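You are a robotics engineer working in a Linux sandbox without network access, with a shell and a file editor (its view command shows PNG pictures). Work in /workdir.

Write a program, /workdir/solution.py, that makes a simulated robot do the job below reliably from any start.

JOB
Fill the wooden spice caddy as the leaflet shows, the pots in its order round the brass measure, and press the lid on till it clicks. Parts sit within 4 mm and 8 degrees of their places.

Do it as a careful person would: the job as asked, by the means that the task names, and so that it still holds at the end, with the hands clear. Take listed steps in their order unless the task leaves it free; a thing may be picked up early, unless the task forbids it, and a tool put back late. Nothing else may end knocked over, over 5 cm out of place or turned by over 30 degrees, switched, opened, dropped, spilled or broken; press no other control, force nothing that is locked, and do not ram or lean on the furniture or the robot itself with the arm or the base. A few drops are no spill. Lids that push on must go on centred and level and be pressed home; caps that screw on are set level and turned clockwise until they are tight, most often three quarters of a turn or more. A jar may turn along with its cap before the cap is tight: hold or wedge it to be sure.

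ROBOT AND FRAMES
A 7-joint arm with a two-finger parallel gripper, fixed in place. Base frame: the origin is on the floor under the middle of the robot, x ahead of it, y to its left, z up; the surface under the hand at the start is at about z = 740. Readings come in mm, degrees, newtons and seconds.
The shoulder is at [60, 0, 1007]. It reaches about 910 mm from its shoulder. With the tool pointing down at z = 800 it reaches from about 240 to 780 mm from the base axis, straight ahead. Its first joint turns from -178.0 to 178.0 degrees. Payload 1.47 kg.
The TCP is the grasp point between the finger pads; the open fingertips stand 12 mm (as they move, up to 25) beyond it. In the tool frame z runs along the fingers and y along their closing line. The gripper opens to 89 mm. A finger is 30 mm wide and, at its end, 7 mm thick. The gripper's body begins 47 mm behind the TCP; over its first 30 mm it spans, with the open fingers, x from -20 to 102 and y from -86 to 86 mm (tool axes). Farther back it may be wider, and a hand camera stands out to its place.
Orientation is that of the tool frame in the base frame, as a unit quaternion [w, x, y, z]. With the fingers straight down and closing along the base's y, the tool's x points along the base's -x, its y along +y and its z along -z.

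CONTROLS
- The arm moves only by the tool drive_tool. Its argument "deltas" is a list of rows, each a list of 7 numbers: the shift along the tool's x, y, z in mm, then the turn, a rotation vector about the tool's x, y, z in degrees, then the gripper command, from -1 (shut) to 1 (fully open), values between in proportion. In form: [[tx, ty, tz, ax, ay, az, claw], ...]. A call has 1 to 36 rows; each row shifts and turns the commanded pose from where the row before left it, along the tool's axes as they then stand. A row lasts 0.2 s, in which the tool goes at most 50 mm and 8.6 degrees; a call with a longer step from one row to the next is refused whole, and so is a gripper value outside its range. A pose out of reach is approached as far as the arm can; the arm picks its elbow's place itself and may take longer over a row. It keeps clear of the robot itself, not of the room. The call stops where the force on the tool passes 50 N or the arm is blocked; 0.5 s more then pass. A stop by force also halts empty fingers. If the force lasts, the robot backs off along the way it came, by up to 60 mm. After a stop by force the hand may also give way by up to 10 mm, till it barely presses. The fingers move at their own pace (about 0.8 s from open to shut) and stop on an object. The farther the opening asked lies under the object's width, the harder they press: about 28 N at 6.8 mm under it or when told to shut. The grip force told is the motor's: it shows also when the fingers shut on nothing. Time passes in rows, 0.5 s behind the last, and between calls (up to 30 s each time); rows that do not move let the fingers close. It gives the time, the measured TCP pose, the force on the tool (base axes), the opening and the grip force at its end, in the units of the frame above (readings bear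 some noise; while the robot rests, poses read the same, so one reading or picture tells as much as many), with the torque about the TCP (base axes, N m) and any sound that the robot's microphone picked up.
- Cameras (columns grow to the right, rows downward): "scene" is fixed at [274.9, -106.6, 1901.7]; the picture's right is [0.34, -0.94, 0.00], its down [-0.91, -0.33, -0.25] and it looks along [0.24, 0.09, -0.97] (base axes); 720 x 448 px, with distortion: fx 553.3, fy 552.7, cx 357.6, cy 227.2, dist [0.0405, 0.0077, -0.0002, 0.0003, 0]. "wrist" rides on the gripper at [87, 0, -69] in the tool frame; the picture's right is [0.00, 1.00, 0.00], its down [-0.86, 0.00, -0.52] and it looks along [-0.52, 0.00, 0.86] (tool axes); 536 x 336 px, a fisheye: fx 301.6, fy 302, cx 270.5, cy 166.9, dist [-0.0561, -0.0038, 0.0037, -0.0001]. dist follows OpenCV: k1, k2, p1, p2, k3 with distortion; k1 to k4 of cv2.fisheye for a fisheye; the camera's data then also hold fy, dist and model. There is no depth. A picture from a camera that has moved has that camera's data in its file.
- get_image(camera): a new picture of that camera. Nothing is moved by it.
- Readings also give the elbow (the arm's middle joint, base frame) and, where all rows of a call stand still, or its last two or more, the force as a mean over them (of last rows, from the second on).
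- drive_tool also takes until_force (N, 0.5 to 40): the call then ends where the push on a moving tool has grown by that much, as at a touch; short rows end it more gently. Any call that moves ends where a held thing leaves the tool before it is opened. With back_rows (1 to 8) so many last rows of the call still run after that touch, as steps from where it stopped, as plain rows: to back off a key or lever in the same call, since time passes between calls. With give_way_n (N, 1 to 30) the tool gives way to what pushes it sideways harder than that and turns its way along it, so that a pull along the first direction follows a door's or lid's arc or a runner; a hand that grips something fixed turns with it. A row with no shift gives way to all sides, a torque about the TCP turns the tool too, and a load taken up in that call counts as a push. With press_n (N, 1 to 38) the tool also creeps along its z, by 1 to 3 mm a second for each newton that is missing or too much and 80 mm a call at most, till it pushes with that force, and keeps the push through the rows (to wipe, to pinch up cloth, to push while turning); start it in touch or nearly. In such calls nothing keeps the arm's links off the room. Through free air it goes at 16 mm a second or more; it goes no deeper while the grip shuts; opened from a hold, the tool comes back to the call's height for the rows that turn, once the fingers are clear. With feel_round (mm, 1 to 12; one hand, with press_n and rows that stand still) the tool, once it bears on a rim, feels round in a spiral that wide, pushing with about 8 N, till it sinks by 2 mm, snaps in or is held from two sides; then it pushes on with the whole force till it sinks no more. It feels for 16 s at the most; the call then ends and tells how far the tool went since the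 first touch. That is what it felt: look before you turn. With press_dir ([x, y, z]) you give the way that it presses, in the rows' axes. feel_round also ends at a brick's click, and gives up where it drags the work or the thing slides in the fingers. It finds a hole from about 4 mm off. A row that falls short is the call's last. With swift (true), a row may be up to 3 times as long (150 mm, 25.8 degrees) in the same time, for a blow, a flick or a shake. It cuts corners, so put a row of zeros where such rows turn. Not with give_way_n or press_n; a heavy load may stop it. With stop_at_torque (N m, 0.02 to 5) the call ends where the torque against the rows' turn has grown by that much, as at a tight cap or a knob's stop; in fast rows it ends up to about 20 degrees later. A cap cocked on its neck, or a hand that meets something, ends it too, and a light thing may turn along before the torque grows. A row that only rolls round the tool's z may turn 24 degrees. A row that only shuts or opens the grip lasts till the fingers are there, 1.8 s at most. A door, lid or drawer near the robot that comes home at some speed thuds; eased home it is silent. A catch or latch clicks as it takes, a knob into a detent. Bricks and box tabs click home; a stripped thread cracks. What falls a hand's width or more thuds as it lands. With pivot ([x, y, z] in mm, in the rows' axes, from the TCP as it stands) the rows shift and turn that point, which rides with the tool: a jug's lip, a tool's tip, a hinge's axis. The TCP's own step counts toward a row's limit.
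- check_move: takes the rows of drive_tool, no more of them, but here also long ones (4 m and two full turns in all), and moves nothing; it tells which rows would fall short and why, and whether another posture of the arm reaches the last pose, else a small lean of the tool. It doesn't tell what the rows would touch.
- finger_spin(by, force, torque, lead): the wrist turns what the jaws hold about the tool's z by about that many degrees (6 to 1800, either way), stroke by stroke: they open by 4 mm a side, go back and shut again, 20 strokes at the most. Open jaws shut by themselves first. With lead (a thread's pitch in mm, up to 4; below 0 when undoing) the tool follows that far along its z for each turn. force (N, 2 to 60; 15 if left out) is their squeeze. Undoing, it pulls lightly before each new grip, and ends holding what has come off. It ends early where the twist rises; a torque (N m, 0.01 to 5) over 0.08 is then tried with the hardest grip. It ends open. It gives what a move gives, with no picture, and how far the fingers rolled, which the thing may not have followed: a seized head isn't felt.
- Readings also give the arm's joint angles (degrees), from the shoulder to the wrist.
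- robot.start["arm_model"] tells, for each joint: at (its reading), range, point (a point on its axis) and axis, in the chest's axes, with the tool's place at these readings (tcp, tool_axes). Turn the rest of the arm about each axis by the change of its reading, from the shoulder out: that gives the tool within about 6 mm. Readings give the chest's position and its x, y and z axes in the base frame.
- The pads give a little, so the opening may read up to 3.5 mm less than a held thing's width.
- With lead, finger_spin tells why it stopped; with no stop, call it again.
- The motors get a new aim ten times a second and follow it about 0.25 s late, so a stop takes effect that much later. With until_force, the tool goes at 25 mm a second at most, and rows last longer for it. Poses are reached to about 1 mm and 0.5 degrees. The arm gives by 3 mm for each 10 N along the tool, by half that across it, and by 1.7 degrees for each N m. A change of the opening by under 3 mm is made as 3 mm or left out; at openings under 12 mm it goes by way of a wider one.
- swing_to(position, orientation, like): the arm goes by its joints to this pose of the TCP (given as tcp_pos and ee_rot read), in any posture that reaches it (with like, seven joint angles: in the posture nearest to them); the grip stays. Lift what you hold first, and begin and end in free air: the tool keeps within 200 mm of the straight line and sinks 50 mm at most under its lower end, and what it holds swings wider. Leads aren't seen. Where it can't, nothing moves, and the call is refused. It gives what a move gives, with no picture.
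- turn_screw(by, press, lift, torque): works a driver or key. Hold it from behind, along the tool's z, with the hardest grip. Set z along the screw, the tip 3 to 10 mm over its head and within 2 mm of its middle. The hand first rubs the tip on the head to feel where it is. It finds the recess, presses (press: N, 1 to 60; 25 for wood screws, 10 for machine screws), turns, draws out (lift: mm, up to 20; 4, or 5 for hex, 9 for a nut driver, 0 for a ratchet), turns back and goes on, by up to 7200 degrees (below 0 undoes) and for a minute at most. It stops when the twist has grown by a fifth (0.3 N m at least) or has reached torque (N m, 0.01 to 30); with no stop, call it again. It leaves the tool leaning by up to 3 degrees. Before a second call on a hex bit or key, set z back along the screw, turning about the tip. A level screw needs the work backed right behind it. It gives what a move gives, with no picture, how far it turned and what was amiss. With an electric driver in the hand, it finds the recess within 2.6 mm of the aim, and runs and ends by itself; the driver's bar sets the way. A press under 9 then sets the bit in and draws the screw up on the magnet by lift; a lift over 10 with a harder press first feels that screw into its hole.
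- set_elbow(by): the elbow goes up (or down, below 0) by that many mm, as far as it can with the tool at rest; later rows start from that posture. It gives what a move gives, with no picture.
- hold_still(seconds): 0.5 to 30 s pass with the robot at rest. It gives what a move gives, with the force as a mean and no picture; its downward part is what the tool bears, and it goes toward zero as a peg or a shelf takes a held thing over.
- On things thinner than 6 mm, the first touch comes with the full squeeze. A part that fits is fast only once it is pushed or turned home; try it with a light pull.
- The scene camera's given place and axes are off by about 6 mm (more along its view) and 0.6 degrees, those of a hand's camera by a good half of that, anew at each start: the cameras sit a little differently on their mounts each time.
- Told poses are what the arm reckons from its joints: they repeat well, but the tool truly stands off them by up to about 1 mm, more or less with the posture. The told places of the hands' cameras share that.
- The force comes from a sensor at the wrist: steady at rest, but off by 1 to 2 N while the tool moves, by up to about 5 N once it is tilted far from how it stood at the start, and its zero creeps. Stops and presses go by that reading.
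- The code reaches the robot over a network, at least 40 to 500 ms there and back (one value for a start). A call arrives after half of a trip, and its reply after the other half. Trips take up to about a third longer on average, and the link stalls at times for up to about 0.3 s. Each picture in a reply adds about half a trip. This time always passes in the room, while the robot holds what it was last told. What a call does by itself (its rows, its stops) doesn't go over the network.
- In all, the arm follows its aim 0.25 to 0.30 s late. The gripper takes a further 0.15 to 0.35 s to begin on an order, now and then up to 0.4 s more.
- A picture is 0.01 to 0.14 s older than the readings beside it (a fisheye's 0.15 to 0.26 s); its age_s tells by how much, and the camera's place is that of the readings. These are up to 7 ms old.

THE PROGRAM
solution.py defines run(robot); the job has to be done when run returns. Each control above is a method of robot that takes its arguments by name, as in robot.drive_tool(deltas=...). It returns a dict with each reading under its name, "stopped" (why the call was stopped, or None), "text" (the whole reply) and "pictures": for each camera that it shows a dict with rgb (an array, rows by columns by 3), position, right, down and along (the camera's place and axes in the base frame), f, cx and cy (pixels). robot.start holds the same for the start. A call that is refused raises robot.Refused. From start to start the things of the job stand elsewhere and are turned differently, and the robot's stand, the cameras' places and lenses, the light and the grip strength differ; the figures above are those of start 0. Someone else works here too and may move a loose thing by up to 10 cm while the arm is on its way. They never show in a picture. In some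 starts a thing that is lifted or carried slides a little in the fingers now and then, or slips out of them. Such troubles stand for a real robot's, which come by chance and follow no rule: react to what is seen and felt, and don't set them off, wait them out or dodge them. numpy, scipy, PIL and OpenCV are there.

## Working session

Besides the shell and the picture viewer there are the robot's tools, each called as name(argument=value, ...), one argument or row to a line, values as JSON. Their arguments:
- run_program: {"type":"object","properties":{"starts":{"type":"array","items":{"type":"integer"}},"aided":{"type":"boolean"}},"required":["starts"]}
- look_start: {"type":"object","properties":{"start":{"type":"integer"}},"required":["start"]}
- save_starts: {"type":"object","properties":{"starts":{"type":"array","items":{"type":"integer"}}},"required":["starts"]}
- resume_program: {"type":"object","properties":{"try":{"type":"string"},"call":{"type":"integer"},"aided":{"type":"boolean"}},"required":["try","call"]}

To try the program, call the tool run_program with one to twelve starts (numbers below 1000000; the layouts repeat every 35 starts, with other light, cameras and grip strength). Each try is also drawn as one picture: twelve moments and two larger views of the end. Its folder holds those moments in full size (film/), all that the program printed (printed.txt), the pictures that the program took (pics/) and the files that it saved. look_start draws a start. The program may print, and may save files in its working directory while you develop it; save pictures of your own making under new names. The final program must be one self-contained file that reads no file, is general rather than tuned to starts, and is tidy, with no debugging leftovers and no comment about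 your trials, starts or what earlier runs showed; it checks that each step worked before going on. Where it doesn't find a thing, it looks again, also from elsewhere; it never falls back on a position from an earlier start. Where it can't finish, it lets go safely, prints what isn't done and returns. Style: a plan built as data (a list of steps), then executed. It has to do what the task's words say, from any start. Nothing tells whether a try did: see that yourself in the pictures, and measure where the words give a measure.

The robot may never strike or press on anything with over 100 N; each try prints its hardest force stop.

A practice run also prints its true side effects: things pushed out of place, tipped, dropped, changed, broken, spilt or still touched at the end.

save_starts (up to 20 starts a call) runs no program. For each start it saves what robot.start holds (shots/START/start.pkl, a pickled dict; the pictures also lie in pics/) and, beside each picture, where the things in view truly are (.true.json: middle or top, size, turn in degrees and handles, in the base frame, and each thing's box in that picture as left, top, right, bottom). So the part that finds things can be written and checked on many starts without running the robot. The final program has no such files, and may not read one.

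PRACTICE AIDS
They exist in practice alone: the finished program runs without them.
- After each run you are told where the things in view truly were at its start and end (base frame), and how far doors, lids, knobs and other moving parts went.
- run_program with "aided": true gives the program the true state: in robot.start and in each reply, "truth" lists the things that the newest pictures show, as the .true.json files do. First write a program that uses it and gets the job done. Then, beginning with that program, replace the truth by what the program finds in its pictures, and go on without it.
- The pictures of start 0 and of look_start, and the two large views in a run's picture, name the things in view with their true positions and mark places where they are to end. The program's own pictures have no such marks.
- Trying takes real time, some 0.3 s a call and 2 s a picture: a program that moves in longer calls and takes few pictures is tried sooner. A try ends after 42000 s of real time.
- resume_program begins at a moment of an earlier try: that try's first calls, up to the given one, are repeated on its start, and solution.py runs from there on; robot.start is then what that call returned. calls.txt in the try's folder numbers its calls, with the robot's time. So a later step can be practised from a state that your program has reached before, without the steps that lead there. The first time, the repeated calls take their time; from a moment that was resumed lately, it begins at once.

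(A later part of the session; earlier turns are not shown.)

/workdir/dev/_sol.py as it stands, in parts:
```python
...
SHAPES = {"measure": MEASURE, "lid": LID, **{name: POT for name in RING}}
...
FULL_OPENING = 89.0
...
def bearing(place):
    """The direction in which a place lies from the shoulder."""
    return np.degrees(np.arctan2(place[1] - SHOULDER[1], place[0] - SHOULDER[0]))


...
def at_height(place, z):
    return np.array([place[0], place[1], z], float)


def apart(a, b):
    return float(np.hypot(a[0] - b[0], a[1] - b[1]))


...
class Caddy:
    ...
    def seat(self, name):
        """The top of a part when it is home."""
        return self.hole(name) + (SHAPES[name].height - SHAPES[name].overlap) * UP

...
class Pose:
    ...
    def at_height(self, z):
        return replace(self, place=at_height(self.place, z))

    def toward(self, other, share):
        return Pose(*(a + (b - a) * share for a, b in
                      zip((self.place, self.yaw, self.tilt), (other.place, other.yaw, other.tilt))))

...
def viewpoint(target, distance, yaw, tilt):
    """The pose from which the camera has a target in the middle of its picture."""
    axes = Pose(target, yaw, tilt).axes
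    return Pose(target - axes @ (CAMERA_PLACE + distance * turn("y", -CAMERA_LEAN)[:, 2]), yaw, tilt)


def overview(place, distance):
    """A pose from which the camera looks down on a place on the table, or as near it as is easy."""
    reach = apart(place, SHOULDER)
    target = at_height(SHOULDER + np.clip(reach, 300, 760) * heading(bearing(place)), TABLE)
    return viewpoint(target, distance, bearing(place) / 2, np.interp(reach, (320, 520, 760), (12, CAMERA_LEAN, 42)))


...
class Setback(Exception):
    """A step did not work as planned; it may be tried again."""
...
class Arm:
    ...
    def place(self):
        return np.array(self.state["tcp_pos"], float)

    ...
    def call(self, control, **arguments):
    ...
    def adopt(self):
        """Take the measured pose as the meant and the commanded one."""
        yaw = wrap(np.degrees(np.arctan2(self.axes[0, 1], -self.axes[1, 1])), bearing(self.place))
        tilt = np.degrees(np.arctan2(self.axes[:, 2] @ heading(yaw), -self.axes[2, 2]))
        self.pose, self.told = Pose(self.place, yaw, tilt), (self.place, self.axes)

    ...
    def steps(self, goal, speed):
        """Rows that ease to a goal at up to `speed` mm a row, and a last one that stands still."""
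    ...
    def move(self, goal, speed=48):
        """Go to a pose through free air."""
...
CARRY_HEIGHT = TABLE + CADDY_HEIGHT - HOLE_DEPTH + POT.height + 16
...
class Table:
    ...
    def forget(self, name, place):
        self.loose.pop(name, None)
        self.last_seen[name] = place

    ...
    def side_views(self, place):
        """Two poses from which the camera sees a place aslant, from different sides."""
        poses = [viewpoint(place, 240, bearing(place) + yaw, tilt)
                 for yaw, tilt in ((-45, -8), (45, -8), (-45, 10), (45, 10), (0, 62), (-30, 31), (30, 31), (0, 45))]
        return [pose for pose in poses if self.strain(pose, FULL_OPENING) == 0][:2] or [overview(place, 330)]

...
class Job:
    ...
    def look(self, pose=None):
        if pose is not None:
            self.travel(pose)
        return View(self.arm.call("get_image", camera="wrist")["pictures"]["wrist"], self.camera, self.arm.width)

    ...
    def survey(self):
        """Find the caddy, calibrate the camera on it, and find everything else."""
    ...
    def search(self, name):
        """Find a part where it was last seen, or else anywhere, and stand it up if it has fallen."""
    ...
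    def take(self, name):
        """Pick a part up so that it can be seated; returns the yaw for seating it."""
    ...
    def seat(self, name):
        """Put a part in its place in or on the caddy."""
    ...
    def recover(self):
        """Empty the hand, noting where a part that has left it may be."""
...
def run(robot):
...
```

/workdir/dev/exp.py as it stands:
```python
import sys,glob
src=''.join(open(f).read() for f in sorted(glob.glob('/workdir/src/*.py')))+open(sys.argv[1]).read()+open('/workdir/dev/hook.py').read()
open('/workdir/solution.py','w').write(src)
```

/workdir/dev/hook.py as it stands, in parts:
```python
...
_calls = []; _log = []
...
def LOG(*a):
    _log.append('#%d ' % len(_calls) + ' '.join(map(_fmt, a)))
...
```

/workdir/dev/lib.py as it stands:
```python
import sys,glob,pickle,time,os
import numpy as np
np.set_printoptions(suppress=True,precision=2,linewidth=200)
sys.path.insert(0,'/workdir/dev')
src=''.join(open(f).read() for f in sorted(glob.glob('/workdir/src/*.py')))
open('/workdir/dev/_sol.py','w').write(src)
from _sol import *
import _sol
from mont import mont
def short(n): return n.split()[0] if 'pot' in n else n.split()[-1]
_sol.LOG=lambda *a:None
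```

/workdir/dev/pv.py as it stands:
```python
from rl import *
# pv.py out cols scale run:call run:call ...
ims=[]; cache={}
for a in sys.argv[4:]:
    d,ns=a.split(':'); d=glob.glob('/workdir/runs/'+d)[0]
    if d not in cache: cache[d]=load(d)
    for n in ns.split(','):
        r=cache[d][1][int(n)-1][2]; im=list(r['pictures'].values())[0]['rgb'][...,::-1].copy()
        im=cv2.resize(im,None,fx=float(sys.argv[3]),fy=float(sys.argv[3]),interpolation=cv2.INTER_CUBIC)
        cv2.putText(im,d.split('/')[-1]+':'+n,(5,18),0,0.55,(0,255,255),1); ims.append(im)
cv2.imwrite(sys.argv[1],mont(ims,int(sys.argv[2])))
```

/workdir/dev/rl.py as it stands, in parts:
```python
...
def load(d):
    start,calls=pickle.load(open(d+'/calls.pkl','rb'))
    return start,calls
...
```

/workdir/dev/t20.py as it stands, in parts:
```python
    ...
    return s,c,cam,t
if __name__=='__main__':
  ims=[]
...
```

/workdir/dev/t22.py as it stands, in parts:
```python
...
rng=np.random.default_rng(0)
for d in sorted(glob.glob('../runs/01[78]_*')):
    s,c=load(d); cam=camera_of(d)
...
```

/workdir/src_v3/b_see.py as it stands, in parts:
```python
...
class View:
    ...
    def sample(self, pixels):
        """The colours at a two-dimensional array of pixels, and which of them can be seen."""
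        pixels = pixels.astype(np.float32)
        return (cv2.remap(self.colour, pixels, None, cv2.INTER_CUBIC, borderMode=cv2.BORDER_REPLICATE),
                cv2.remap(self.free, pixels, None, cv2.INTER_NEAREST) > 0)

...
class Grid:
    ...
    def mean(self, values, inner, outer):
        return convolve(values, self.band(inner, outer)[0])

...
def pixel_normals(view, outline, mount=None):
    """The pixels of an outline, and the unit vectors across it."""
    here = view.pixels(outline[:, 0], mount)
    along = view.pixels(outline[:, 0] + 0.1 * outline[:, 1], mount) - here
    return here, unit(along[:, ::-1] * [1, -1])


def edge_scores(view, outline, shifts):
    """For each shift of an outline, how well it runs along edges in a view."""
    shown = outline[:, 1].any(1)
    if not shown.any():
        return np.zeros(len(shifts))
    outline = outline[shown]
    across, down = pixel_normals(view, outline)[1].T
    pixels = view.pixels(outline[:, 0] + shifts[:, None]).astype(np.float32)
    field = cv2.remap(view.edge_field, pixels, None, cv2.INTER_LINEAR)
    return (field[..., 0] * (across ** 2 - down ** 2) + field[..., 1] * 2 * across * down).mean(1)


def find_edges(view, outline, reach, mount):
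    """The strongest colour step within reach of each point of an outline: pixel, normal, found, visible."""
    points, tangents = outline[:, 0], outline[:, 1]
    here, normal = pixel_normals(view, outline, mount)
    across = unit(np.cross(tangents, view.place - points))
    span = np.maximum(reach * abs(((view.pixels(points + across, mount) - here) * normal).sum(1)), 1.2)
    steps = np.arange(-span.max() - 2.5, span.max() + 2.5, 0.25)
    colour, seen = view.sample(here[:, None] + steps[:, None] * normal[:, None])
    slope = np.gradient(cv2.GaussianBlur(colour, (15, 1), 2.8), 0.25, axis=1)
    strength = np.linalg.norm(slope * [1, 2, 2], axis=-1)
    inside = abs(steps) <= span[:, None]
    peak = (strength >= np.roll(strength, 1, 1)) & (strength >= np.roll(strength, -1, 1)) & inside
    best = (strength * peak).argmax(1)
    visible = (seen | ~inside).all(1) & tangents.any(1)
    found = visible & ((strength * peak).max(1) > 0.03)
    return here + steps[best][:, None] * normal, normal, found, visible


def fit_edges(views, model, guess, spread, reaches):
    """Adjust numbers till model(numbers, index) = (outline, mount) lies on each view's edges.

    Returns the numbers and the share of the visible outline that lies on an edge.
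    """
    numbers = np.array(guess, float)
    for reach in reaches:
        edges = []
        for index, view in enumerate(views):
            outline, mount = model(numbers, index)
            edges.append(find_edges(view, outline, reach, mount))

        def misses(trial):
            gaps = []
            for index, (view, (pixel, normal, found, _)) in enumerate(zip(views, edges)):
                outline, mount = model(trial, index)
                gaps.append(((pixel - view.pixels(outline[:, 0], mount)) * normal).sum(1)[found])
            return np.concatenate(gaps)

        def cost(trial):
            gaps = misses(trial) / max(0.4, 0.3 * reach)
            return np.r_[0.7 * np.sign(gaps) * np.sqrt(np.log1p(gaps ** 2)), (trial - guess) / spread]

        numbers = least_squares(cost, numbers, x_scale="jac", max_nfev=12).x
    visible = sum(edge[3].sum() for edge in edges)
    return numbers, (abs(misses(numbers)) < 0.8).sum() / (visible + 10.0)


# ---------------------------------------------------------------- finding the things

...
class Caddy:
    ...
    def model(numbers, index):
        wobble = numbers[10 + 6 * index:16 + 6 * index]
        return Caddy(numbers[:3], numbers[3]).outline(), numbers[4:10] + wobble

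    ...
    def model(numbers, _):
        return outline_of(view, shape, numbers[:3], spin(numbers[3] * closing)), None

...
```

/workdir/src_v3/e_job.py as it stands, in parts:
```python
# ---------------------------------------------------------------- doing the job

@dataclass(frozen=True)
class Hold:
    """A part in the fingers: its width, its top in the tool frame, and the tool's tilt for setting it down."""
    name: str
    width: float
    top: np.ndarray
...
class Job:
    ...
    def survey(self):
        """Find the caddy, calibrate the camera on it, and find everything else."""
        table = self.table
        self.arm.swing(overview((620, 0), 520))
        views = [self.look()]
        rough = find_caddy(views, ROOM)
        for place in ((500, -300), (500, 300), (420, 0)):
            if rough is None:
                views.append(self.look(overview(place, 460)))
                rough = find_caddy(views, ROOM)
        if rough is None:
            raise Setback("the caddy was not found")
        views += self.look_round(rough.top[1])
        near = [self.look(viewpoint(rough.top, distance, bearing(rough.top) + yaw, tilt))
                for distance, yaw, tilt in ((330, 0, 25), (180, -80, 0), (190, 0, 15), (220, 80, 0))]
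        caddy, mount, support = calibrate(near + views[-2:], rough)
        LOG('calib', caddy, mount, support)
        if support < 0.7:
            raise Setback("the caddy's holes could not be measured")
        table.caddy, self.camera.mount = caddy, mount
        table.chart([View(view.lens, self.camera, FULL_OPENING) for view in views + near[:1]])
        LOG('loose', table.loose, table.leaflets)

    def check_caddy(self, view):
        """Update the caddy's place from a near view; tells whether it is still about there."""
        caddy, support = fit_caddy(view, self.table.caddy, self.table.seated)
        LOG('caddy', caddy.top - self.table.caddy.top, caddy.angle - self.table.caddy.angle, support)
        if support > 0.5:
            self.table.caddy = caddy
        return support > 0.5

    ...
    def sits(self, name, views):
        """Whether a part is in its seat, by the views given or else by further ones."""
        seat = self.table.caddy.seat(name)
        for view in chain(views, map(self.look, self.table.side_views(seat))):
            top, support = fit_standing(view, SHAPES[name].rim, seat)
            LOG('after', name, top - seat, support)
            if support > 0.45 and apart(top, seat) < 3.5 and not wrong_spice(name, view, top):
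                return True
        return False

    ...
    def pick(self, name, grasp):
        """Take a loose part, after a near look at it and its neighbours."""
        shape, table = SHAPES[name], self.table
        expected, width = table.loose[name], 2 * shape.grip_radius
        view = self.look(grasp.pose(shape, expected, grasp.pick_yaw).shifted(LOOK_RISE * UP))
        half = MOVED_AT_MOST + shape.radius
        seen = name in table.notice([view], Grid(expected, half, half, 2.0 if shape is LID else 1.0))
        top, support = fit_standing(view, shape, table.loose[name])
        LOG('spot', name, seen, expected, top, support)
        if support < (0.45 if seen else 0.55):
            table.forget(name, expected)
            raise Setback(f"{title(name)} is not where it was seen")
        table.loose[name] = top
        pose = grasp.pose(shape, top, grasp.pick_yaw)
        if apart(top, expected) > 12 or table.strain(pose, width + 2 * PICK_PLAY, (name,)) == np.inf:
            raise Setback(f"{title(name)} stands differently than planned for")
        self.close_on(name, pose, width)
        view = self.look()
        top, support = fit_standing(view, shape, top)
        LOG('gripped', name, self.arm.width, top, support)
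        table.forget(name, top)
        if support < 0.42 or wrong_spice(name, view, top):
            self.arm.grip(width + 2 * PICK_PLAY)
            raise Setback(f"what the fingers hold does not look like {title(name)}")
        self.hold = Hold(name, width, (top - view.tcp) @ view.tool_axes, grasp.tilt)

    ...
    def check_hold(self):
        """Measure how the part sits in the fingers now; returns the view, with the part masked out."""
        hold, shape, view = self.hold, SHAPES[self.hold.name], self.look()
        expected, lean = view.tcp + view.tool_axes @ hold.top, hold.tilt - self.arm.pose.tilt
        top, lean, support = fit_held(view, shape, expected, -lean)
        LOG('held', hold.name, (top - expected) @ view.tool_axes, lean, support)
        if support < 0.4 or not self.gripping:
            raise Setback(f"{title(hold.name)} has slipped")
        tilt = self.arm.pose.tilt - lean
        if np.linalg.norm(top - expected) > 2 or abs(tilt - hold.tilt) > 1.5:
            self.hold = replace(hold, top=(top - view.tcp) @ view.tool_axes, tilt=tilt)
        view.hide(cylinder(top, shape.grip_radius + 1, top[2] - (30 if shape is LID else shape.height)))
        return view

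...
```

```bash
cd /workdir; python3 - <<'E'
p='src/b_see.py'; s=open(p).read()
s=s.replace('''def edge_scores(view, outline, shifts):
    """For each shift of an outline, how well it runs along edges in a view."""
    shown = outline[:, 1].any(1)
    if not shown.any():
        return np.zeros(len(shifts))
    outline = outline[shown]
    across, down = pixel_normals(view, outline)[1].T
    pixels = view.pixels(outline[:, 0] + shifts[:, None]).astype(np.float32)
    field = cv2.remap(view.edge_field, pixels, None, cv2.INTER_LINEAR)
    return (field[..., 0] * (across ** 2 - down ** 2) + field[..., 1] * 2 * across * down).mean(1)
''','''def edge_scores(view, outline, shifts, mount=None):
    """For each shift of an outline, how well it runs along edges in a view."""
    shown = outline[:, 1].any(1)
    if not shown.any():
        return np.zeros(len(shifts))
    outline = outline[shown]
    across, down = pixel_normals(view, outline, mount)[1].T
    pixels = view.pixels(outline[:, 0] + shifts[:, None], mount).astype(np.float32)
    field = cv2.remap(view.edge_field, pixels, None, cv2.INTER_LINEAR)
    return (field[..., 0] * (across ** 2 - down ** 2) + field[..., 1] * 2 * across * down).mean(1)


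def agreement(view, outline, mount=None):
    """From 0 to 1: how well as much of an outline as can be seen runs along edges."""
    shown = outline[:, 1].any(1)
    seen = shown & view.sample(view.pixels(outline[None, :, 0], mount))[1][0]
    return edge_scores(view, outline, np.zeros((1, 3)), mount)[0] * shown.sum() / (seen.sum() + 10)
''')
s=s.replace('''    """The strongest colour step within reach of each point of an outline: pixel, normal, found, visible."""''','''    """The strongest colour step within reach of each point of an outline: pixel, normal, and whether found."""''')
s=s.replace('''    visible = (seen | ~inside).all(1) & tangents.any(1)
    found = visible & ((strength * peak).max(1) > 0.03)
    return here + steps[best][:, None] * normal, normal, found, visible
''','''    found = (seen | ~inside).all(1) & tangents.any(1) & ((strength * peak).max(1) > 0.03)
    return here + steps[best][:, None] * normal, normal, found
''')
old=s[s.index('    Returns the numbers and the share of the visible outline'):s.index('# ---------------------------------------------------------------- finding the things')]
new='''    Returns the numbers and the outline's agreement with the edges.
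    """
    def cost(trial, edges, tolerance):
        gaps = []
        for index, (view, (pixel, normal, found)) in enumerate(zip(views, edges)):
            outline, mount = model(trial, index)
            gaps.extend(((pixel - view.pixels(outline[:, 0], mount)) * normal).sum(1)[found] / tolerance)
        return np.r_[0.7 * np.sign(gaps) * np.sqrt(np.log1p(np.square(gaps))), (trial - guess) / spread]

    numbers = np.array(guess, float)
    for reach in reaches:
        edges = [find_edges(view, reach, *model(numbers, index)) for index, view in enumerate(views)]
        numbers = least_squares(cost, numbers, x_scale="jac", max_nfev=12, args=(edges, max(0.4, 0.3 * reach))).x
    return numbers, np.mean([agreement(view, *model(numbers, index)) for index, view in enumerate(views)])


'''
s=s.replace(old,new).replace("def find_edges(view, outline, reach, mount):","def find_edges(view, reach, outline, mount):")
s=s.replace("gaps.extend(((pixel - view.pixels(outline[:, 0], mount)) * normal).sum(1)[found] / tolerance)\n        return np.r_[0.7 * np.sign(gaps) * np.sqrt(np.log1p(np.square(gaps))), (trial - guess) / spread]",
"gaps.append(((pixel - view.pixels(outline[:, 0], mount)) * normal).sum(1)[found])\n        gaps = np.concatenate(gaps) / tolerance\n        return np.r_[0.7 * np.sign(gaps) * np.sqrt(np.log1p(gaps ** 2)), (trial - guess) / spread]")
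open(p,'w').write(s)
E
cd dev; cat > t23.py <<'E'
# replay logged runs through the current code and collect its log lines
from rl import *
import re
class End(Exception): pass
class Replay:
    class Refused(Exception): pass
    def __init__(s,start,calls): s.start,s.c,s.n=start,calls,0
    def __getattr__(s,name):
        def f(**k):
            if s.n>=len(s.c) or s.c[s.n][0]!=name: raise End(s.n)
            s.n+=1; r=s.c[s.n-1][2]
            if 'refused' in r: raise s.Refused(r['refused'])
            return r
        return f
def replay(d,log):
    s,c=load(d); r=Replay(s,c)
    _sol.LOG=lambda *a: log.append((d[8:],r.n,*a))
    try: run(r)
    except End as e: print(d,'diverged at',e,'of',len(c))
if __name__=='__main__':
  log=[]
  for d in sorted(glob.glob('../runs/'+sys.argv[1]+'*')): replay(d,log)
  for k in('calib','caddy','spot','gripped','held','after'):
    X=sorted((round(float(l[-1]),2),l[0],l[1],l[3] if isinstance(l[3],str) else '') for l in log if l[2]==k)
    print(k,len(X),np.percentile([x[0] for x in X],[0,2,10,50,100]),X[:4])
E
time python3 t23.py 018 | cut -c1-260
```

```text
Traceback (most recent call last):
  File "/workdir/dev/t23.py", line 22, in <module>
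    for d in sorted(glob.glob('../runs/'+sys.argv[1]+'*')): replay(d,log)
                                                            ~~~~~~^^^^^^^
  File "/workdir/dev/t23.py", line 17, in replay
    _sol.LOG=lambda *a: log.append((d[8:],r.n,*a))
    ^^^^
NameError: name '_sol' is not defined

real	0m0.389s
user	0m0.528s
sys	0m0.054s
```

```bash
cd /workdir/dev; sed -i 's/^import re$/import re,_sol/' t23.py; time python3 t23.py 018 | cut -c1-260
```

```text
seat the brown pot: the fingers missed the brown pot
seat the brown pot: the brown pot stands differently than planned for
The caddy is filled and its lid has clicked home.
The caddy is filled and its lid has clicked home.
seat the white pot: the fingers missed the white pot
seat the white pot: the white pot stands differently than planned for
The caddy is filled and its lid has clicked home.
set the lid on: a move was stopped in row 6: the held thing left the tool
set the lid on: a move was stopped in row 6: the held thing left the tool
The caddy is filled and its lid has clicked home.
The caddy is filled and its lid has clicked home.
seat the black pot: the black pot stands differently than planned for
seat the yellow pot: a move was stopped in row 13: the held thing left the tool
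The caddy is filled and its lid has clicked home.
seat the beige pot: the fingers missed the beige pot
seat the beige pot: the beige pot stands differently than planned for
The caddy is filled and its lid has clicked home.
seat the green pot: a move was stopped in row 6: the held thing left the tool
The caddy is filled and its lid has clicked home.
calib 8 [0.78 0.78 0.8  0.86 0.89] [(0.78, '018_start23', 18, ''), (0.81, '018_start26', 18, ''), (0.83, '018_start24', 18, ''), (0.86, '018_start14', 20, '')]
caddy 81 [0.71 0.72 0.74 0.78 0.92] [(0.71, '018_start23', 42, ''), (0.72, '018_start23', 154, ''), (0.72, '018_start24', 144, ''), (0.74, '018_start14', 173, '')]
spot 92 [0.53 0.58 0.63 0.71 0.86] [(0.53, '018_start23', 88, 'white'), (0.56, '018_start23', 20, 'measure'), (0.58, '018_start24', 20, 'measure'), (0.59, '018_start7', 104, 'white')]
gripped 85 [0.51 0.56 0.63 0.76 0.86] [(0.51, '018_start23', 94, 'white'), (0.56, '018_start23', 24, 'measure'), (0.56, '018_start7', 108, 'white'), (0.58, '018_start24', 24, 'measure')]
held 73 [0.62 0.63 0.67 0.76 0.89] [(0.62, '018_start26', 27, 'measure'), (0.63, '018_start23', 27, 'measure'), (0.63, '018_start23', 154, 'yellow'), (0.64, '018_start23', 109, 'white')]
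after 140 [-0.01  0.58  0.64  0.78  0.93] [(-0.01, '018_start28', 158, 'yellow'), (0.08, '018_start28', 160, 'yellow'), (0.55, '018_start7', 178, 'white'), (0.59, '018_start23', 162, 'measure')]
real	3m8.319s
user	4m1.763s
sys	0m1.946s
```

```bash
cd /workdir; python3 - <<'E'
p='src/e_job.py'; s=open(p).read()
s=s.replace("if support < 0.7:\n            raise Setback(\"the caddy's holes","if support < CADDY_FIT:\n            raise Setback(\"the caddy's holes")
s=s.replace("if support > 0.5:\n            self.table.caddy = caddy\n        return support > 0.5","if support > CADDY_FIT:\n            self.table.caddy = caddy\n        return support > CADDY_FIT")
s=s.replace("if support > 0.45 and apart(top, seat)","if support > PART_FIT and apart(top, seat)")
s=s.replace("if support < (0.45 if seen else 0.55):","if support < (LOOSE_FIT if seen else PART_FIT):")
s=s.replace("if support < 0.42 or wrong_spice","if support < LOOSE_FIT or wrong_spice")
s=s.replace("if support < 0.4 or not self.gripping","if support < LOOSE_FIT or not self.gripping")
s=s.replace('''# ---------------------------------------------------------------- doing the job

''','''# ---------------------------------------------------------------- doing the job

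# The least agreement of an outline with a picture's edges; a looser one does where other signs confirm it.
CADDY_FIT, PART_FIT, LOOSE_FIT = 0.57, 0.43, 0.34


''')
open(p,'w').write(s)
E
grep -n "_FIT" src/e_job.py; cat dev/x6.py
```

```text
4:CADDY_FIT, PART_FIT, LOOSE_FIT = 0.57, 0.43, 0.34
106:        if support < CADDY_FIT:
116:        if support > CADDY_FIT:
118:        return support > CADDY_FIT
138:            if support > PART_FIT and apart(top, seat) < 3.5 and not wrong_spice(name, view, top):
201:        if support < (LOOSE_FIT if seen else PART_FIT):
213:        if support < LOOSE_FIT or wrong_spice(name, view, top):
231:        if support < LOOSE_FIT or not self.gripping:


def _truth(job, name):
    r = job.arm.call("get_image", camera="scene")
    for t in r['truth']:
        if t['name'].startswith(name + ' ') and 'pot' in t['name'] or t['name'] == 'brass ' + name:
            return t


def _views(job, name, place, yaw, lean):
    n = []
    for pose in (overview(place + (-60, 60, 0), 330), overview(place + (-60, -60, 0), 330),
                 viewpoint(at_height(place, 760), 200, bearing(place), 31), viewpoint(at_height(place, 760), 190, bearing(place) + 70, 0)):
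        job.look(pose); n.append(len(_calls))
    t = [t for t in _calls[-1][2]['truth'] if t['name'].startswith(name + ' ') and 'pot' in t['name'] or t['name'] == 'brass ' + name][0]
    LOG('sample', name, n, t['centre'], t['tilt'], t['yaw'], yaw, lean)
    return np.array(t['centre'], float)


def _tip(job, name, top, pick_yaw, off):
    shape = SHAPES[name]
    pick = Grasp(-30, 21.5).pose(shape, top, pick_yaw)
    assert job.table.strain(pick, 2 * shape.radius + 16, (name,)) < np.inf
    job.travel(pick.shifted(LOOK_RISE * UP))
    job.close_on(name, pick, 2 * shape.radius)
    job.forget(name, top)
    spot = job.table.standing(name, YARD)
    down = Grasp(55, 18).pose(shape, spot, bearing(spot) + off)
    job.hold = Hold(name, 2 * shape.radius, (spot - down.place) @ down.axes, 55)
    job.put_down(spot, down.yaw)
    job.forget(name, spot)
    return down.yaw


YARD = np.array([470., -230, 740])
def run(robot):
    job = Job(robot); table = job.table
    job.survey()
    for name, off in (("measure", 50), ("beige", -40), ("red", 60), ("white", -50), ("black", 40)):
        top = table.loose[name]
        home = top.copy()
        opts = [(table.strain(Grasp(-30, 21.5).pose(SHAPES[name], top, bearing(top) + o), 2 * SHAPES[name].radius + 16, (name,)) + abs(o) / 30, o) for o in range(-150, 151, 15)]
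        if min(opts)[0] == np.inf: LOG('skip', name); continue
        yaw = _tip(job, name, top, bearing(top) + min(opts)[1], off)
        place = _views(job, name, YARD, yaw + 180, 90)
        if name in ("measure", "beige", "white"):
            yaw = _tip(job, name, table.standing(name, place), yaw, -off)
            place = _views(job, name, YARD, yaw, 180)
            rest = Rest(place, 0, 180)
            job.right(name, rest)
            place = _views(job, name, job.last_seen[name], job.arm.pose.yaw, 90) if False else None
            y = _log[-1]
            move = _last[0]
            place = _views(job, name, move.spot, move.grasp.place_yaw, 90)
            rest = Rest(place, move.grasp.place_yaw, 90)
        else:
            rest = Rest(place, yaw + 180, 90)
        for _ in range(2):
            job.right(name, rest); move = _last[0]
            up = move.grasp.tilt == 55
            y = move.grasp.place_yaw + rest.yaw - move.pick.yaw
            place = _views(job, name, move.spot, y, 0 if up else 90)
            if up: break
            rest = Rest(place, y, 90)
        table.loose[name] = table.standing(name, place)
        job.seat(name)


_last = [None]
_pr = Table.plan_righting
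def _plan(self, name, rest):
    _last[0] = _pr(self, name, rest); return _last[0]
Table.plan_righting = _plan
```

```bash
cd /workdir; cat > dev/x7.py <<'E'


def _true(r, name):
    return [t for t in r['truth'] if t['name'].startswith(name + ' ') and 'pot' in t['name'] or t['name'] == 'brass ' + name][0]


def run(robot):
    job = Job(robot); table = job.table; arm = job.arm
    job.survey()
    rng = np.random.default_rng(int(abs(table.caddy.top[0] * 1000 + table.caddy.top[1] * 77)))
    first = rng.choice([0, 0, 1, 2, 3, 4, 5, 6, 7])
    def retry(f, *a):
        for _ in range(5):
            try:
                job.recover(); return f(*a)
            except Setback as e: LOG('SETBACK', e)
        raise Setback('gave up')
    for i, name in enumerate(("measure", "beige", "black", "green", "white", "brown", "red", "yellow")):
        if i >= first:
          for rep in range(2 if i == 7 else 1):
            try:
                job.recover()
                if name not in table.loose: job.search(name)
                yaw = job.take(name)
                hover = job.hold.pose(at_height(table.caddy.seat(name), CARRY_HEIGHT + SHAPES[name].height), yaw)
                arm.move(arm.pose.at_height(hover.place[2]), 20)
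            except Setback as e:
                LOG('SETBACK', e); continue
            steps = arm.steps(hover, 35)[:36]
            n = len(steps) - 1; sh = np.linspace(0, 1, n + 1); sh = sh ** 2 * (3 - 2 * sh)
            near = [k for k in range(n + 1) if apart(arm.pose.toward(hover, sh[k]).place, table.caddy.top) < 150]
            k = int(rng.choice(near))
            wide = 2 * (job.hold.width + 8) / FULL_OPENING - 1
            arm.call("drive_tool", deltas=[[*map(float, s), -1.0 if j < k - 1 else wide] for j, s in enumerate(steps)])
            arm.opening = job.hold.width + 8; arm.adopt(); job.hold = None
            table.forget(name, arm.place)
            arm.call("hold_still", seconds=2.0)
            job.look(overview(table.caddy.top, 420))
            try: t = _true(_calls[-1][2], name)
            except IndexError: t = _true(arm.call("get_image", camera="scene"), name)
            c = np.array(t['centre'], float)
            LOG('drop', name, k, n, c, t['tilt'], 'from middle', apart(c, table.caddy.top), 'from seat', apart(c, table.caddy.seat(name)))
            if c[2] > 768 and not (apart(c, table.caddy.seat(name)) < 4 and t['tilt'] < 8):
                v = []
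                for pose in (overview(c + (-60, 60, 0), 330), overview(c + (-60, -60, 0), 330), *table.side_views(c), viewpoint(c, 200, bearing(c), 25)):
                    job.look(pose); v.append(len(_calls))
                LOG('sample', name, v, c, t['tilt'], t['yaw'], table.seated)
                return
        retry(job.seat, name)
E
python3 dev/exp.py dev/x7.py
```

```text
(no output)
```

run_program(
  starts=[0,2,4,5,6,8,9,10,11,12],
  aided=true,
)

```text
start 0: the program ran to its end; ended at 273 s after 147 calls; force stops 0; side effects: none; picture: runs/019_start0/film.png
truly, at the start (base frame, mm): round wooden spice caddy middle [646.0, -7.0, 757.0], turned -86.0 degrees; yellow turmeric pot middle [786.0, 342.0, 761.0], turned 13.0 degrees; red chilli pot middle [347.0, 250.0, 761.0], turned -86.0 degrees; white salt pot middle [724.0, 170.0, 761.0], turned -53.0 degrees; green fennel pot middle [692.0, 329.0, 761.0], turned -34.0 degrees; black mustard pot middle [587.0, 157.0, 761.0], turned 62.0 degrees; beige coriander pot middle [455.0, 273.0, 761.0], turned 22.0 degrees; brown cumin pot middle [594.0, 326.0, 761.0], turned -131.0 degrees; brass measure middle [459.0, -11.0, 760.0], turned -170.0 degrees; wooden window lid middle [588.0, -334.0, 777.0], turned -59.0 degrees
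truly, at the end (base frame, mm): round wooden spice caddy middle [646.0, -7.0, 757.0], turned -86.0 degrees; yellow turmeric pot middle [574.0, -13.0, 789.0], turned -70.0 degrees; red chilli pot middle [607.0, -66.0, 781.0], turned -134.0 degrees; white salt pot middle [668.0, -75.0, 781.0], turned -85.0 degrees; green fennel pot middle [714.0, -32.0, 781.0], turned -111.0 degrees; black mustard pot middle [709.0, 30.0, 781.0], turned 48.0 degrees; beige coriander pot middle [658.0, 65.0, 781.0], turned -6.0 degrees; brown cumin pot middle [598.0, 47.0, 781.0], turned -158.0 degrees; brass measure middle [647.0, -7.0, 780.0], turned -169.0 degrees; wooden window lid middle [588.0, -334.0, 777.0], turned -59.0 degrees; spice caddy leaflet middle [877.0, -5.0, 873.0], turned -91.0 degrees

start 2: the program ran to its end; ended at 610 s after 298 calls; force stops 0; side effects: none; picture: runs/019_start2/film.png
truly, at the start (base frame, mm): round wooden spice caddy middle [652.0, -1.0, 757.0], turned -93.0 degrees; yellow turmeric pot middle [542.0, 323.0, 761.0], turned -110.0 degrees; red chilli pot middle [479.0, 83.0, 761.0], turned 166.0 degrees; white salt pot middle [727.0, 203.0, 761.0], turned 106.0 degrees; green fennel pot middle [809.0, 248.0, 761.0], turned -162.0 degrees; black mustard pot middle [572.0, 166.0, 761.0], turned 111.0 degrees; beige coriander pot middle [415.0, -1.0, 761.0], turned 98.0 degrees; brown cumin pot middle [645.0, 203.0, 761.0], turned -179.0 degrees; brass measure middle [443.0, -111.0, 760.0], turned 29.0 degrees; wooden window lid middle [594.0, -330.0, 777.0], turned -102.0 degrees
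truly, at the end (base frame, mm): round wooden spice caddy middle [652.0, -1.0, 757.0], turned -93.0 degrees; yellow turmeric pot middle [542.0, 323.0, 761.0], turned -110.0 degrees; red chilli pot middle [605.0, -56.0, 789.0], turned 104.0 degrees; white salt pot middle [664.0, -73.0, 781.0], turned 98.0 degrees; green fennel pot middle [714.0, -36.0, 781.0], turned 19.0 degrees; black mustard pot middle [717.0, 26.0, 781.0], turned 90.0 degrees; beige coriander pot middle [671.0, 67.0, 781.0], turned 104.0 degrees; brown cumin pot middle [610.0, 56.0, 781.0], turned -120.0 degrees; brass measure middle [652.0, -2.0, 780.0], turned 44.0 degrees; wooden window lid middle [594.0, -330.0, 777.0], turned -102.0 degrees; spice caddy leaflet middle [884.0, -50.0, 873.0], turned -90.0 degrees

start 4: the program ran to its end; ended at 123 s after 70 calls; force stops 0; side effects: none; picture: runs/019_start4/film.png
truly, at the start (base frame, mm): round wooden spice caddy middle [675.0, 20.0, 757.0], turned -90.0 degrees; yellow turmeric pot middle [641.0, 355.0, 761.0], turned -59.0 degrees; red chilli pot middle [446.0, 283.0, 761.0], turned -36.0 degrees; white salt pot middle [823.0, 259.0, 761.0], turned -96.0 degrees; green fennel pot middle [734.0, 176.0, 761.0], turned 6.0 degrees; black mustard pot middle [514.0, 90.0, 761.0], turned -23.0 degrees; beige coriander pot middle [570.0, 223.0, 761.0], turned -178.0 degrees; brown cumin pot middle [731.0, 333.0, 761.0], turned -26.0 degrees; brass measure middle [528.0, -18.0, 760.0], turned -26.0 degrees; wooden window lid middle [601.0, -248.0, 777.0], turned -71.0 degrees
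truly, at the end (base frame, mm): round wooden spice caddy middle [675.0, 20.0, 757.0], turned -90.0 degrees; yellow turmeric pot middle [641.0, 355.0, 761.0], turned -59.0 degrees; red chilli pot middle [446.0, 283.0, 761.0], turned -36.0 degrees; white salt pot middle [823.0, 259.0, 761.0], turned -96.0 degrees; green fennel pot middle [734.0, 176.0, 761.0], turned 6.0 degrees; black mustard pot middle [741.0, 47.0, 789.0], turned -89.0 degrees; beige coriander pot middle [690.0, 90.0, 781.0], turned 167.0 degrees; brown cumin pot middle [731.0, 333.0, 761.0], turned -26.0 degrees; brass measure middle [675.0, 19.0, 780.0], turned -22.0 degrees; wooden window lid middle [601.0, -248.0, 777.0], turned -71.0 degrees; spice caddy leaflet middle [915.0, -72.0, 873.0], turned -88.0 degrees

start 5: the program ran to its end; ended at 171 s after 97 calls; force stops 0; side effects: none; picture: runs/019_start5/film.png
truly, at the start (base frame, mm): round wooden spice caddy middle [694.0, 7.0, 757.0], turned -84.0 degrees; yellow turmeric pot middle [610.0, 182.0, 761.0], turned 164.0 degrees; red chilli pot middle [504.0, 153.0, 761.0], turned 175.0 degrees; white salt pot middle [825.0, 283.0, 761.0], turned -118.0 degrees; green fennel pot middle [719.0, 230.0, 761.0], turned 7.0 degrees; black mustard pot middle [473.0, -72.0, 761.0], turned 71.0 degrees; beige coriander pot middle [658.0, 338.0, 761.0], turned 4.0 degrees; brown cumin pot middle [593.0, 257.0, 761.0], turned 157.0 degrees; brass measure middle [469.0, -179.0, 760.0], turned -49.0 degrees; wooden window lid middle [692.0, -287.0, 777.0], turned 89.0 degrees
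truly, at the end (base frame, mm): round wooden spice caddy middle [694.0, 7.0, 757.0], turned -84.0 degrees; yellow turmeric pot middle [610.0, 182.0, 761.0], turned 164.0 degrees; red chilli pot middle [504.0, 153.0, 761.0], turned 175.0 degrees; white salt pot middle [825.0, 283.0, 761.0], turned -118.0 degrees; green fennel pot middle [760.0, -20.0, 786.0], turned -43.0 degrees; black mustard pot middle [754.0, 45.0, 781.0], turned 85.0 degrees; beige coriander pot middle [701.0, 79.0, 781.0], turned -15.0 degrees; brown cumin pot middle [593.0, 257.0, 761.0], turned 157.0 degrees; brass measure middle [693.0, 6.0, 780.0], turned -26.0 degrees; wooden window lid middle [692.0, -287.0, 777.0], turned 89.0 degrees; spice caddy leaflet middle [934.0, 0.0, 873.0], turned -90.0 degrees

start 6: the program ran to its end; ended at 72 s after 40 calls; force stops 0; side effects: none; picture: runs/019_start6/film.png
truly, at the start (base frame, mm): round wooden spice caddy middle [675.0, 70.0, 757.0], turned -90.0 degrees; yellow turmeric pot middle [580.0, 323.0, 761.0], turned 2.0 degrees; red chilli pot middle [534.0, 231.0, 761.0], turned -148.0 degrees; white salt pot middle [665.0, 357.0, 761.0], turned -153.0 degrees; green fennel pot middle [699.0, 245.0, 761.0], turned 43.0 degrees; black mustard pot middle [459.0, 76.0, 761.0], turned 14.0 degrees; beige coriander pot middle [489.0, 406.0, 761.0], turned 20.0 degrees; brown cumin pot middle [823.0, 346.0, 761.0], turned 169.0 degrees; brass measure middle [499.0, -7.0, 760.0], turned -173.0 degrees; wooden window lid middle [613.0, -218.0, 777.0], turned -175.0 degrees
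truly, at the end (base frame, mm): round wooden spice caddy middle [675.0, 70.0, 757.0], turned -90.0 degrees; yellow turmeric pot middle [580.0, 323.0, 761.0], turned 2.0 degrees; red chilli pot middle [534.0, 231.0, 761.0], turned -148.0 degrees; white salt pot middle [665.0, 357.0, 761.0], turned -153.0 degrees; green fennel pot middle [699.0, 245.0, 761.0], turned 43.0 degrees; black mustard pot middle [459.0, 76.0, 761.0], turned 14.0 degrees; beige coriander pot middle [489.0, 406.0, 761.0], turned 20.0 degrees; brown cumin pot middle [823.0, 346.0, 761.0], turned 169.0 degrees; brass measure middle [639.0, 53.0, 794.0], turned -180.0 degrees; wooden window lid middle [613.0, -218.0, 777.0], turned -175.0 degrees; spice caddy leaflet middle [928.0, 32.0, 873.0], turned -90.0 degrees

start 8: the program ran to its end; ended at 122 s after 55 calls; force stops 0; side effects: none; picture: runs/019_start8/film.png
truly, at the start (base frame, mm): round wooden spice caddy middle [639.0, 8.0, 757.0], turned -100.0 degrees; yellow turmeric pot middle [619.0, 204.0, 761.0], turned -126.0 degrees; red chilli pot middle [469.0, 327.0, 761.0], turned 150.0 degrees; white salt pot middle [742.0, 339.0, 761.0], turned -12.0 degrees; green fennel pot middle [709.0, 216.0, 761.0], turned -21.0 degrees; black mustard pot middle [476.0, 189.0, 761.0], turned 87.0 degrees; beige coriander pot middle [412.0, -48.0, 761.0], turned -159.0 degrees; brown cumin pot middle [391.0, 43.0, 761.0], turned 113.0 degrees; brass measure middle [370.0, 119.0, 760.0], turned 64.0 degrees; wooden window lid middle [568.0, -334.0, 777.0], turned -3.0 degrees
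truly, at the end (base frame, mm): round wooden spice caddy middle [639.0, 8.0, 757.0], turned -100.0 degrees; yellow turmeric pot middle [619.0, 204.0, 761.0], turned -126.0 degrees; red chilli pot middle [469.0, 327.0, 761.0], turned 150.0 degrees; white salt pot middle [742.0, 339.0, 761.0], turned -12.0 degrees; green fennel pot middle [709.0, 216.0, 761.0], turned -21.0 degrees; black mustard pot middle [476.0, 189.0, 761.0], turned 87.0 degrees; beige coriander pot middle [574.0, 18.0, 790.0], turned -137.0 degrees; brown cumin pot middle [391.0, 43.0, 761.0], turned 113.0 degrees; brass measure middle [640.0, 8.0, 780.0], turned 43.0 degrees; wooden window lid middle [568.0, -334.0, 777.0], turned -3.0 degrees; spice caddy leaflet middle [884.0, 0.0, 873.0], turned -90.0 degrees

start 9: the program ran to its end; ended at 337 s after 183 calls; force stops 0; side effects: none; picture: runs/019_start9/film.png
truly, at the start (base frame, mm): round wooden spice caddy middle [636.0, -326.0, 757.0], turned -82.0 degrees; yellow turmeric pot middle [521.0, -11.0, 761.0], turned -74.0 degrees; red chilli pot middle [715.0, 37.0, 761.0], turned -89.0 degrees; white salt pot middle [876.0, -49.0, 761.0], turned -127.0 degrees; green fennel pot middle [714.0, -133.0, 761.0], turned -26.0 degrees; black mustard pot middle [500.0, -137.0, 761.0], turned -48.0 degrees; beige coriander pot middle [619.0, -21.0, 761.0], turned 46.0 degrees; brown cumin pot middle [394.0, -62.0, 761.0], turned -31.0 degrees; brass measure middle [454.0, -383.0, 760.0], turned 154.0 degrees; wooden window lid middle [588.0, -628.0, 777.0], turned 10.0 degrees; blue guide ring middle [545.0, 180.0, 745.0], turned -134.0 degrees; white studded wheel middle [635.0, 180.0, 747.0], turned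 141.0 degrees; white studded wheel middle [555.0, 270.0, 747.0], turned 107.0 degrees; black spacer middle [640.0, 270.0, 745.0], turned 158.0 degrees; red guide ring middle [730.0, 170.0, 745.0], turned 90.0 degrees; docker axle middle [605.0, 380.0, 848.0], turned -90.0 degrees
truly, at the end (base frame, mm): round wooden spice caddy middle [636.0, -326.0, 757.0], turned -82.0 degrees; yellow turmeric pot middle [564.0, -335.0, 790.0], turned 75.0 degrees; red chilli pot middle [600.0, -388.0, 781.0], turned -128.0 degrees; white salt pot middle [660.0, -393.0, 781.0], turned -102.0 degrees; green fennel pot middle [704.0, -348.0, 781.0], turned -58.0 degrees; black mustard pot middle [696.0, -287.0, 781.0], turned -54.0 degrees; beige coriander pot middle [641.0, -255.0, 781.0], turned 24.0 degrees; brown cumin pot middle [584.0, -276.0, 781.0], turned -41.0 degrees; brass measure middle [636.0, -327.0, 780.0], turned 169.0 degrees; wooden window lid middle [588.0, -628.0, 777.0], turned 10.0 degrees; spice caddy leaflet middle [877.0, -326.0, 873.0], turned -91.0 degrees

start 10: the program ran to its end; ended at 309 s after 152 calls; force stops 0; side effects: none; picture: runs/019_start10/film.png
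truly, at the start (base frame, mm): round wooden spice caddy middle [709.0, -34.0, 757.0], turned -90.0 degrees; yellow turmeric pot middle [736.0, 160.0, 761.0], turned 111.0 degrees; red chilli pot middle [497.0, 94.0, 761.0], turned -83.0 degrees; white salt pot middle [844.0, 235.0, 761.0], turned 93.0 degrees; green fennel pot middle [569.0, 303.0, 761.0], turned -1.0 degrees; black mustard pot middle [436.0, -37.0, 761.0], turned -165.0 degrees; beige coriander pot middle [663.0, 264.0, 761.0], turned -75.0 degrees; brown cumin pot middle [616.0, 160.0, 761.0], turned 103.0 degrees; brass measure middle [526.0, -92.0, 760.0], turned -165.0 degrees; wooden window lid middle [696.0, -310.0, 777.0], turned 95.0 degrees
truly, at the end (base frame, mm): round wooden spice caddy middle [709.0, -34.0, 757.0], turned -90.0 degrees; yellow turmeric pot middle [736.0, 160.0, 761.0], turned 111.0 degrees; red chilli pot middle [617.0, -40.0, 795.0], turned -103.0 degrees; white salt pot middle [723.0, -103.0, 781.0], turned 72.0 degrees; green fennel pot middle [773.0, -64.0, 781.0], turned -82.0 degrees; black mustard pot middle [773.0, -2.0, 781.0], turned -160.0 degrees; beige coriander pot middle [724.0, 37.0, 781.0], turned -123.0 degrees; brown cumin pot middle [663.0, 24.0, 781.0], turned 89.0 degrees; brass measure middle [707.0, -33.0, 780.0], turned -156.0 degrees; wooden window lid middle [696.0, -310.0, 777.0], turned 95.0 degrees; spice caddy leaflet middle [934.0, -50.0, 873.0], turned -90.0 degrees

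start 11: the program ran to its end; ended at 262 s after 147 calls; force stops 0; side effects: none; picture: runs/019_start11/film.png
truly, at the start (base frame, mm): round wooden spice caddy middle [699.0, -236.0, 757.0], turned -90.0 degrees; yellow turmeric pot middle [618.0, -29.0, 761.0], turned 127.0 degrees; red chilli pot middle [463.0, 41.0, 761.0], turned 86.0 degrees; white salt pot middle [719.0, 30.0, 761.0], turned 123.0 degrees; green fennel pot middle [457.0, -117.0, 761.0], turned 18.0 degrees; black mustard pot middle [846.0, 45.0, 761.0], turned -134.0 degrees; beige coriander pot middle [760.0, 137.0, 761.0], turned -70.0 degrees; brown cumin pot middle [545.0, 81.0, 761.0], turned -64.0 degrees; brass measure middle [497.0, -446.0, 760.0], turned 168.0 degrees; wooden window lid middle [667.0, -489.0, 777.0], turned -90.0 degrees
truly, at the end (base frame, mm): round wooden spice caddy middle [699.0, -236.0, 757.0], turned -90.0 degrees; yellow turmeric pot middle [625.0, -238.0, 789.0], turned 66.0 degrees; red chilli pot middle [655.0, -291.0, 781.0], turned 55.0 degrees; white salt pot middle [714.0, -307.0, 781.0], turned 120.0 degrees; green fennel pot middle [764.0, -267.0, 781.0], turned -21.0 degrees; black mustard pot middle [764.0, -205.0, 781.0], turned -154.0 degrees; beige coriander pot middle [716.0, -166.0, 781.0], turned -95.0 degrees; brown cumin pot middle [654.0, -179.0, 781.0], turned -91.0 degrees; brass measure middle [699.0, -235.0, 780.0], turned -166.0 degrees; wooden window lid middle [667.0, -489.0, 777.0], turned -90.0 degrees; spice caddy leaflet middle [926.0, -228.0, 873.0], turned -92.0 degrees

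start 12: the program ran to its end; ended at 451 s after 211 calls; force stops 0; side effects: none; picture: runs/019_start12/film.png
truly, at the start (base frame, mm): round wooden spice caddy middle [609.0, -13.0, 757.0], turned -89.0 degrees; yellow turmeric pot middle [642.0, 315.0, 761.0], turned 47.0 degrees; red chilli pot middle [529.0, 178.0, 761.0], turned 12.0 degrees; white salt pot middle [515.0, 308.0, 761.0], turned -93.0 degrees; green fennel pot middle [830.0, 281.0, 761.0], turned -163.0 degrees; black mustard pot middle [397.0, 87.0, 761.0], turned -136.0 degrees; beige coriander pot middle [599.0, 152.0, 761.0], turned 96.0 degrees; brown cumin pot middle [665.0, 233.0, 761.0], turned 152.0 degrees; brass measure middle [440.0, -150.0, 760.0], turned 50.0 degrees; wooden window lid middle [653.0, -315.0, 777.0], turned 85.0 degrees; blue guide ring middle [545.0, 430.0, 745.0], turned -134.0 degrees; white studded wheel middle [555.0, 520.0, 747.0], turned 107.0 degrees; white studded wheel middle [635.0, 430.0, 747.0], turned 141.0 degrees; black spacer middle [640.0, 520.0, 745.0], turned 158.0 degrees; docker axle middle [605.0, 630.0, 848.0], turned -90.0 degrees; red guide ring middle [730.0, 420.0, 745.0], turned 90.0 degrees
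truly, at the end (base frame, mm): round wooden spice caddy middle [609.0, -13.0, 757.0], turned -89.0 degrees; yellow turmeric pot middle [642.0, 315.0, 761.0], turned 47.0 degrees; red chilli pot middle [527.0, 180.0, 761.0], turned 13.0 degrees; white salt pot middle [626.0, -82.0, 781.0], turned -9.0 degrees; green fennel pot middle [674.0, -42.0, 781.0], turned 127.0 degrees; black mustard pot middle [673.0, 20.0, 781.0], turned -149.0 degrees; beige coriander pot middle [623.0, 58.0, 781.0], turned 86.0 degrees; brown cumin pot middle [564.0, 41.0, 789.0], turned 132.0 degrees; brass measure middle [609.0, -14.0, 780.0], turned 77.0 degrees; wooden window lid middle [653.0, -315.0, 777.0], turned 85.0 degrees; spice caddy leaflet middle [884.0, -50.0, 873.0], turned -90.0 degrees; blue guide ring middle [545.0, 430.0, 745.0], turned -134.0 degrees; white studded wheel middle [635.0, 430.0, 747.0], turned 141.0 degrees
```

```bash
cd /workdir; for d in runs/019_*; do echo "== $d"; grep -E ' (drop|sample|SETBACK|CRASH|right) ' $d/log.txt | sed -E 's/ +/ /g' | cut -c1-120; done; cd dev; python3 - <<'E'
import glob,re,subprocess
a=[]
for d in sorted(glob.glob('../runs/019_*')):
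    l=[l for l in open(d+'/log.txt') if ' sample ' in l][0]
    v=re.search(r'\((.*?)\)',l)[1].split()
    a.append(d[8:]+':'+v[-1])
subprocess.run(['python3','pv.py','../viz/a.png','4','0.8']+a)
E
```

```text
== runs/019_start0
#137 drop yellow 16 19 [574. -13. 789.] 38 from middle 73.08 from seat 1.47
#147 sample yellow (139 141 143 145 147) [574. -13. 789.] 38 -70.00 (measure beige black green white brown red)
== runs/019_start10
#39 SETBACK the fingers missed the beige pot
#43 SETBACK the beige pot stands differently than planned for
#142 drop red 7 11 [617. -40. 795.] 0 from middle 90.77 from seat 66.84
#152 sample red (144 146 148 150 152) [617. -40. 795.] 0 -103.00 (measure beige black green white brown)
== runs/019_start11
#137 drop yellow 11 14 [ 625. -238. 789.] 65 from middle 74.81 from seat 4.30
#147 sample yellow (139 141 143 145 147) [ 625. -238. 789.] 65 66.00 (measure beige black green white brown red)
== runs/019_start12
#24 SETBACK the fingers missed the measure
#28 SETBACK the measure is not where it was seen
#120 drop white 9 18 [560. 147. 761.] 180 from middle 166.40 from seat 238.03
#132 right white ([559.1 148.57 761. ] 0 180) (([563.3 146.15 774.13] -30.00 -20) ([442.76 101.03 772.44] 14.79 55.00) 4
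#155 right white ([449.43 104.57 763. ] 12 90) (([456.37 106.05 773.09] 12.00 -30.00) ([438.77 101.01 772.44] 14.93 55.0
#201 drop brown 10 10 [564. 41. 789.] 31 from middle 69.30 from seat 2.47
#211 sample brown (203 205 207 209 211) [564. 41. 789.] 31 132.00 (measure beige black green white)
== runs/019_start2
#77 drop green 7 13 [736. 136. 762.] 92 from middle 162.06 from seat 174.16
#91 right green ([737.14 134.86 763. ] 90 90) (([737.14 139.71 773.55] 90.00 -20) ([555.45 229.12 771.86] 24.82 55.00) 4
#141 drop white 5 13 [751. 194. 761.] 180 from middle 220.38 from seat 281.15
#155 right white ([750. 192.86 761. ] 0 180) (([746.45 199. 772.42] 120.00 -30.00) ([489.64 218.73 771.77] 26.98 55.00) 
#178 right white ([500. 223.43 763. ] 24 90) (([506.48 226.31 772.42] 24.00 -30.00) ([489.62 216.76 771.77] 26.77 55.00)
#226 drop brown 4 7 [667. 191. 762.] 88 from middle 194.63 from seat 147.48
#238 right brown ([667.14 189.43 763. ] 132 90) (([662.4 194.7 772.23] 132.00 -30.00) ([656.91 186.53 771.58] 17.35 55.0
#288 drop red 8 8 [605. -56. 789.] 34 from middle 70.17 from seat 1.70
#298 sample red (290 292 294 296 298) [605. -56. 789.] 34 104.00 (measure beige black green white brown)
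== runs/019_start4
#60 drop black 8 10 [741. 47. 789.] 62 from middle 72.16 from seat 4.77
#70 sample black (62 64 66 68 70) [741. 47. 789.] 62 -89.00 (measure beige)
== runs/019_start5
#39 SETBACK the fingers missed the beige pot
#43 SETBACK the beige pot stands differently than planned for
#85 drop green 10 12 [760. -20. 786.] 17 from middle 71.67 from seat 2.35
#97 sample green (87 89 91 95 97) [760. -20. 786.] 17 -43.00 (measure beige black)
== runs/019_start6
#30 drop measure 6 9 [639. 53. 794.] 0 from middle 39.44 from seat 39.44
#40 sample measure (32 34 36 38 40) [639. 53. 794.] 0 -180.00 ()
== runs/019_start8
#45 drop beige 7 13 [574. 18. 790.] 58 from middle 65.39 from seat 108.32
#55 sample beige (47 49 51 53 55) [574. 18. 790.] 58 -137.00 (measure)
== runs/019_start9
#153 drop yellow 13 15 [ 481. -420. 761.] 0 from middle 180.95 from seat 118.46
#173 drop yellow 6 6 [ 564. -335. 790.] 43 from middle 72.45 from seat 1.68
#183 sample yellow (175 177 179 181 183) [ 564. -335. 790.] 43 75.00 (measure beige black green white brown red)
```

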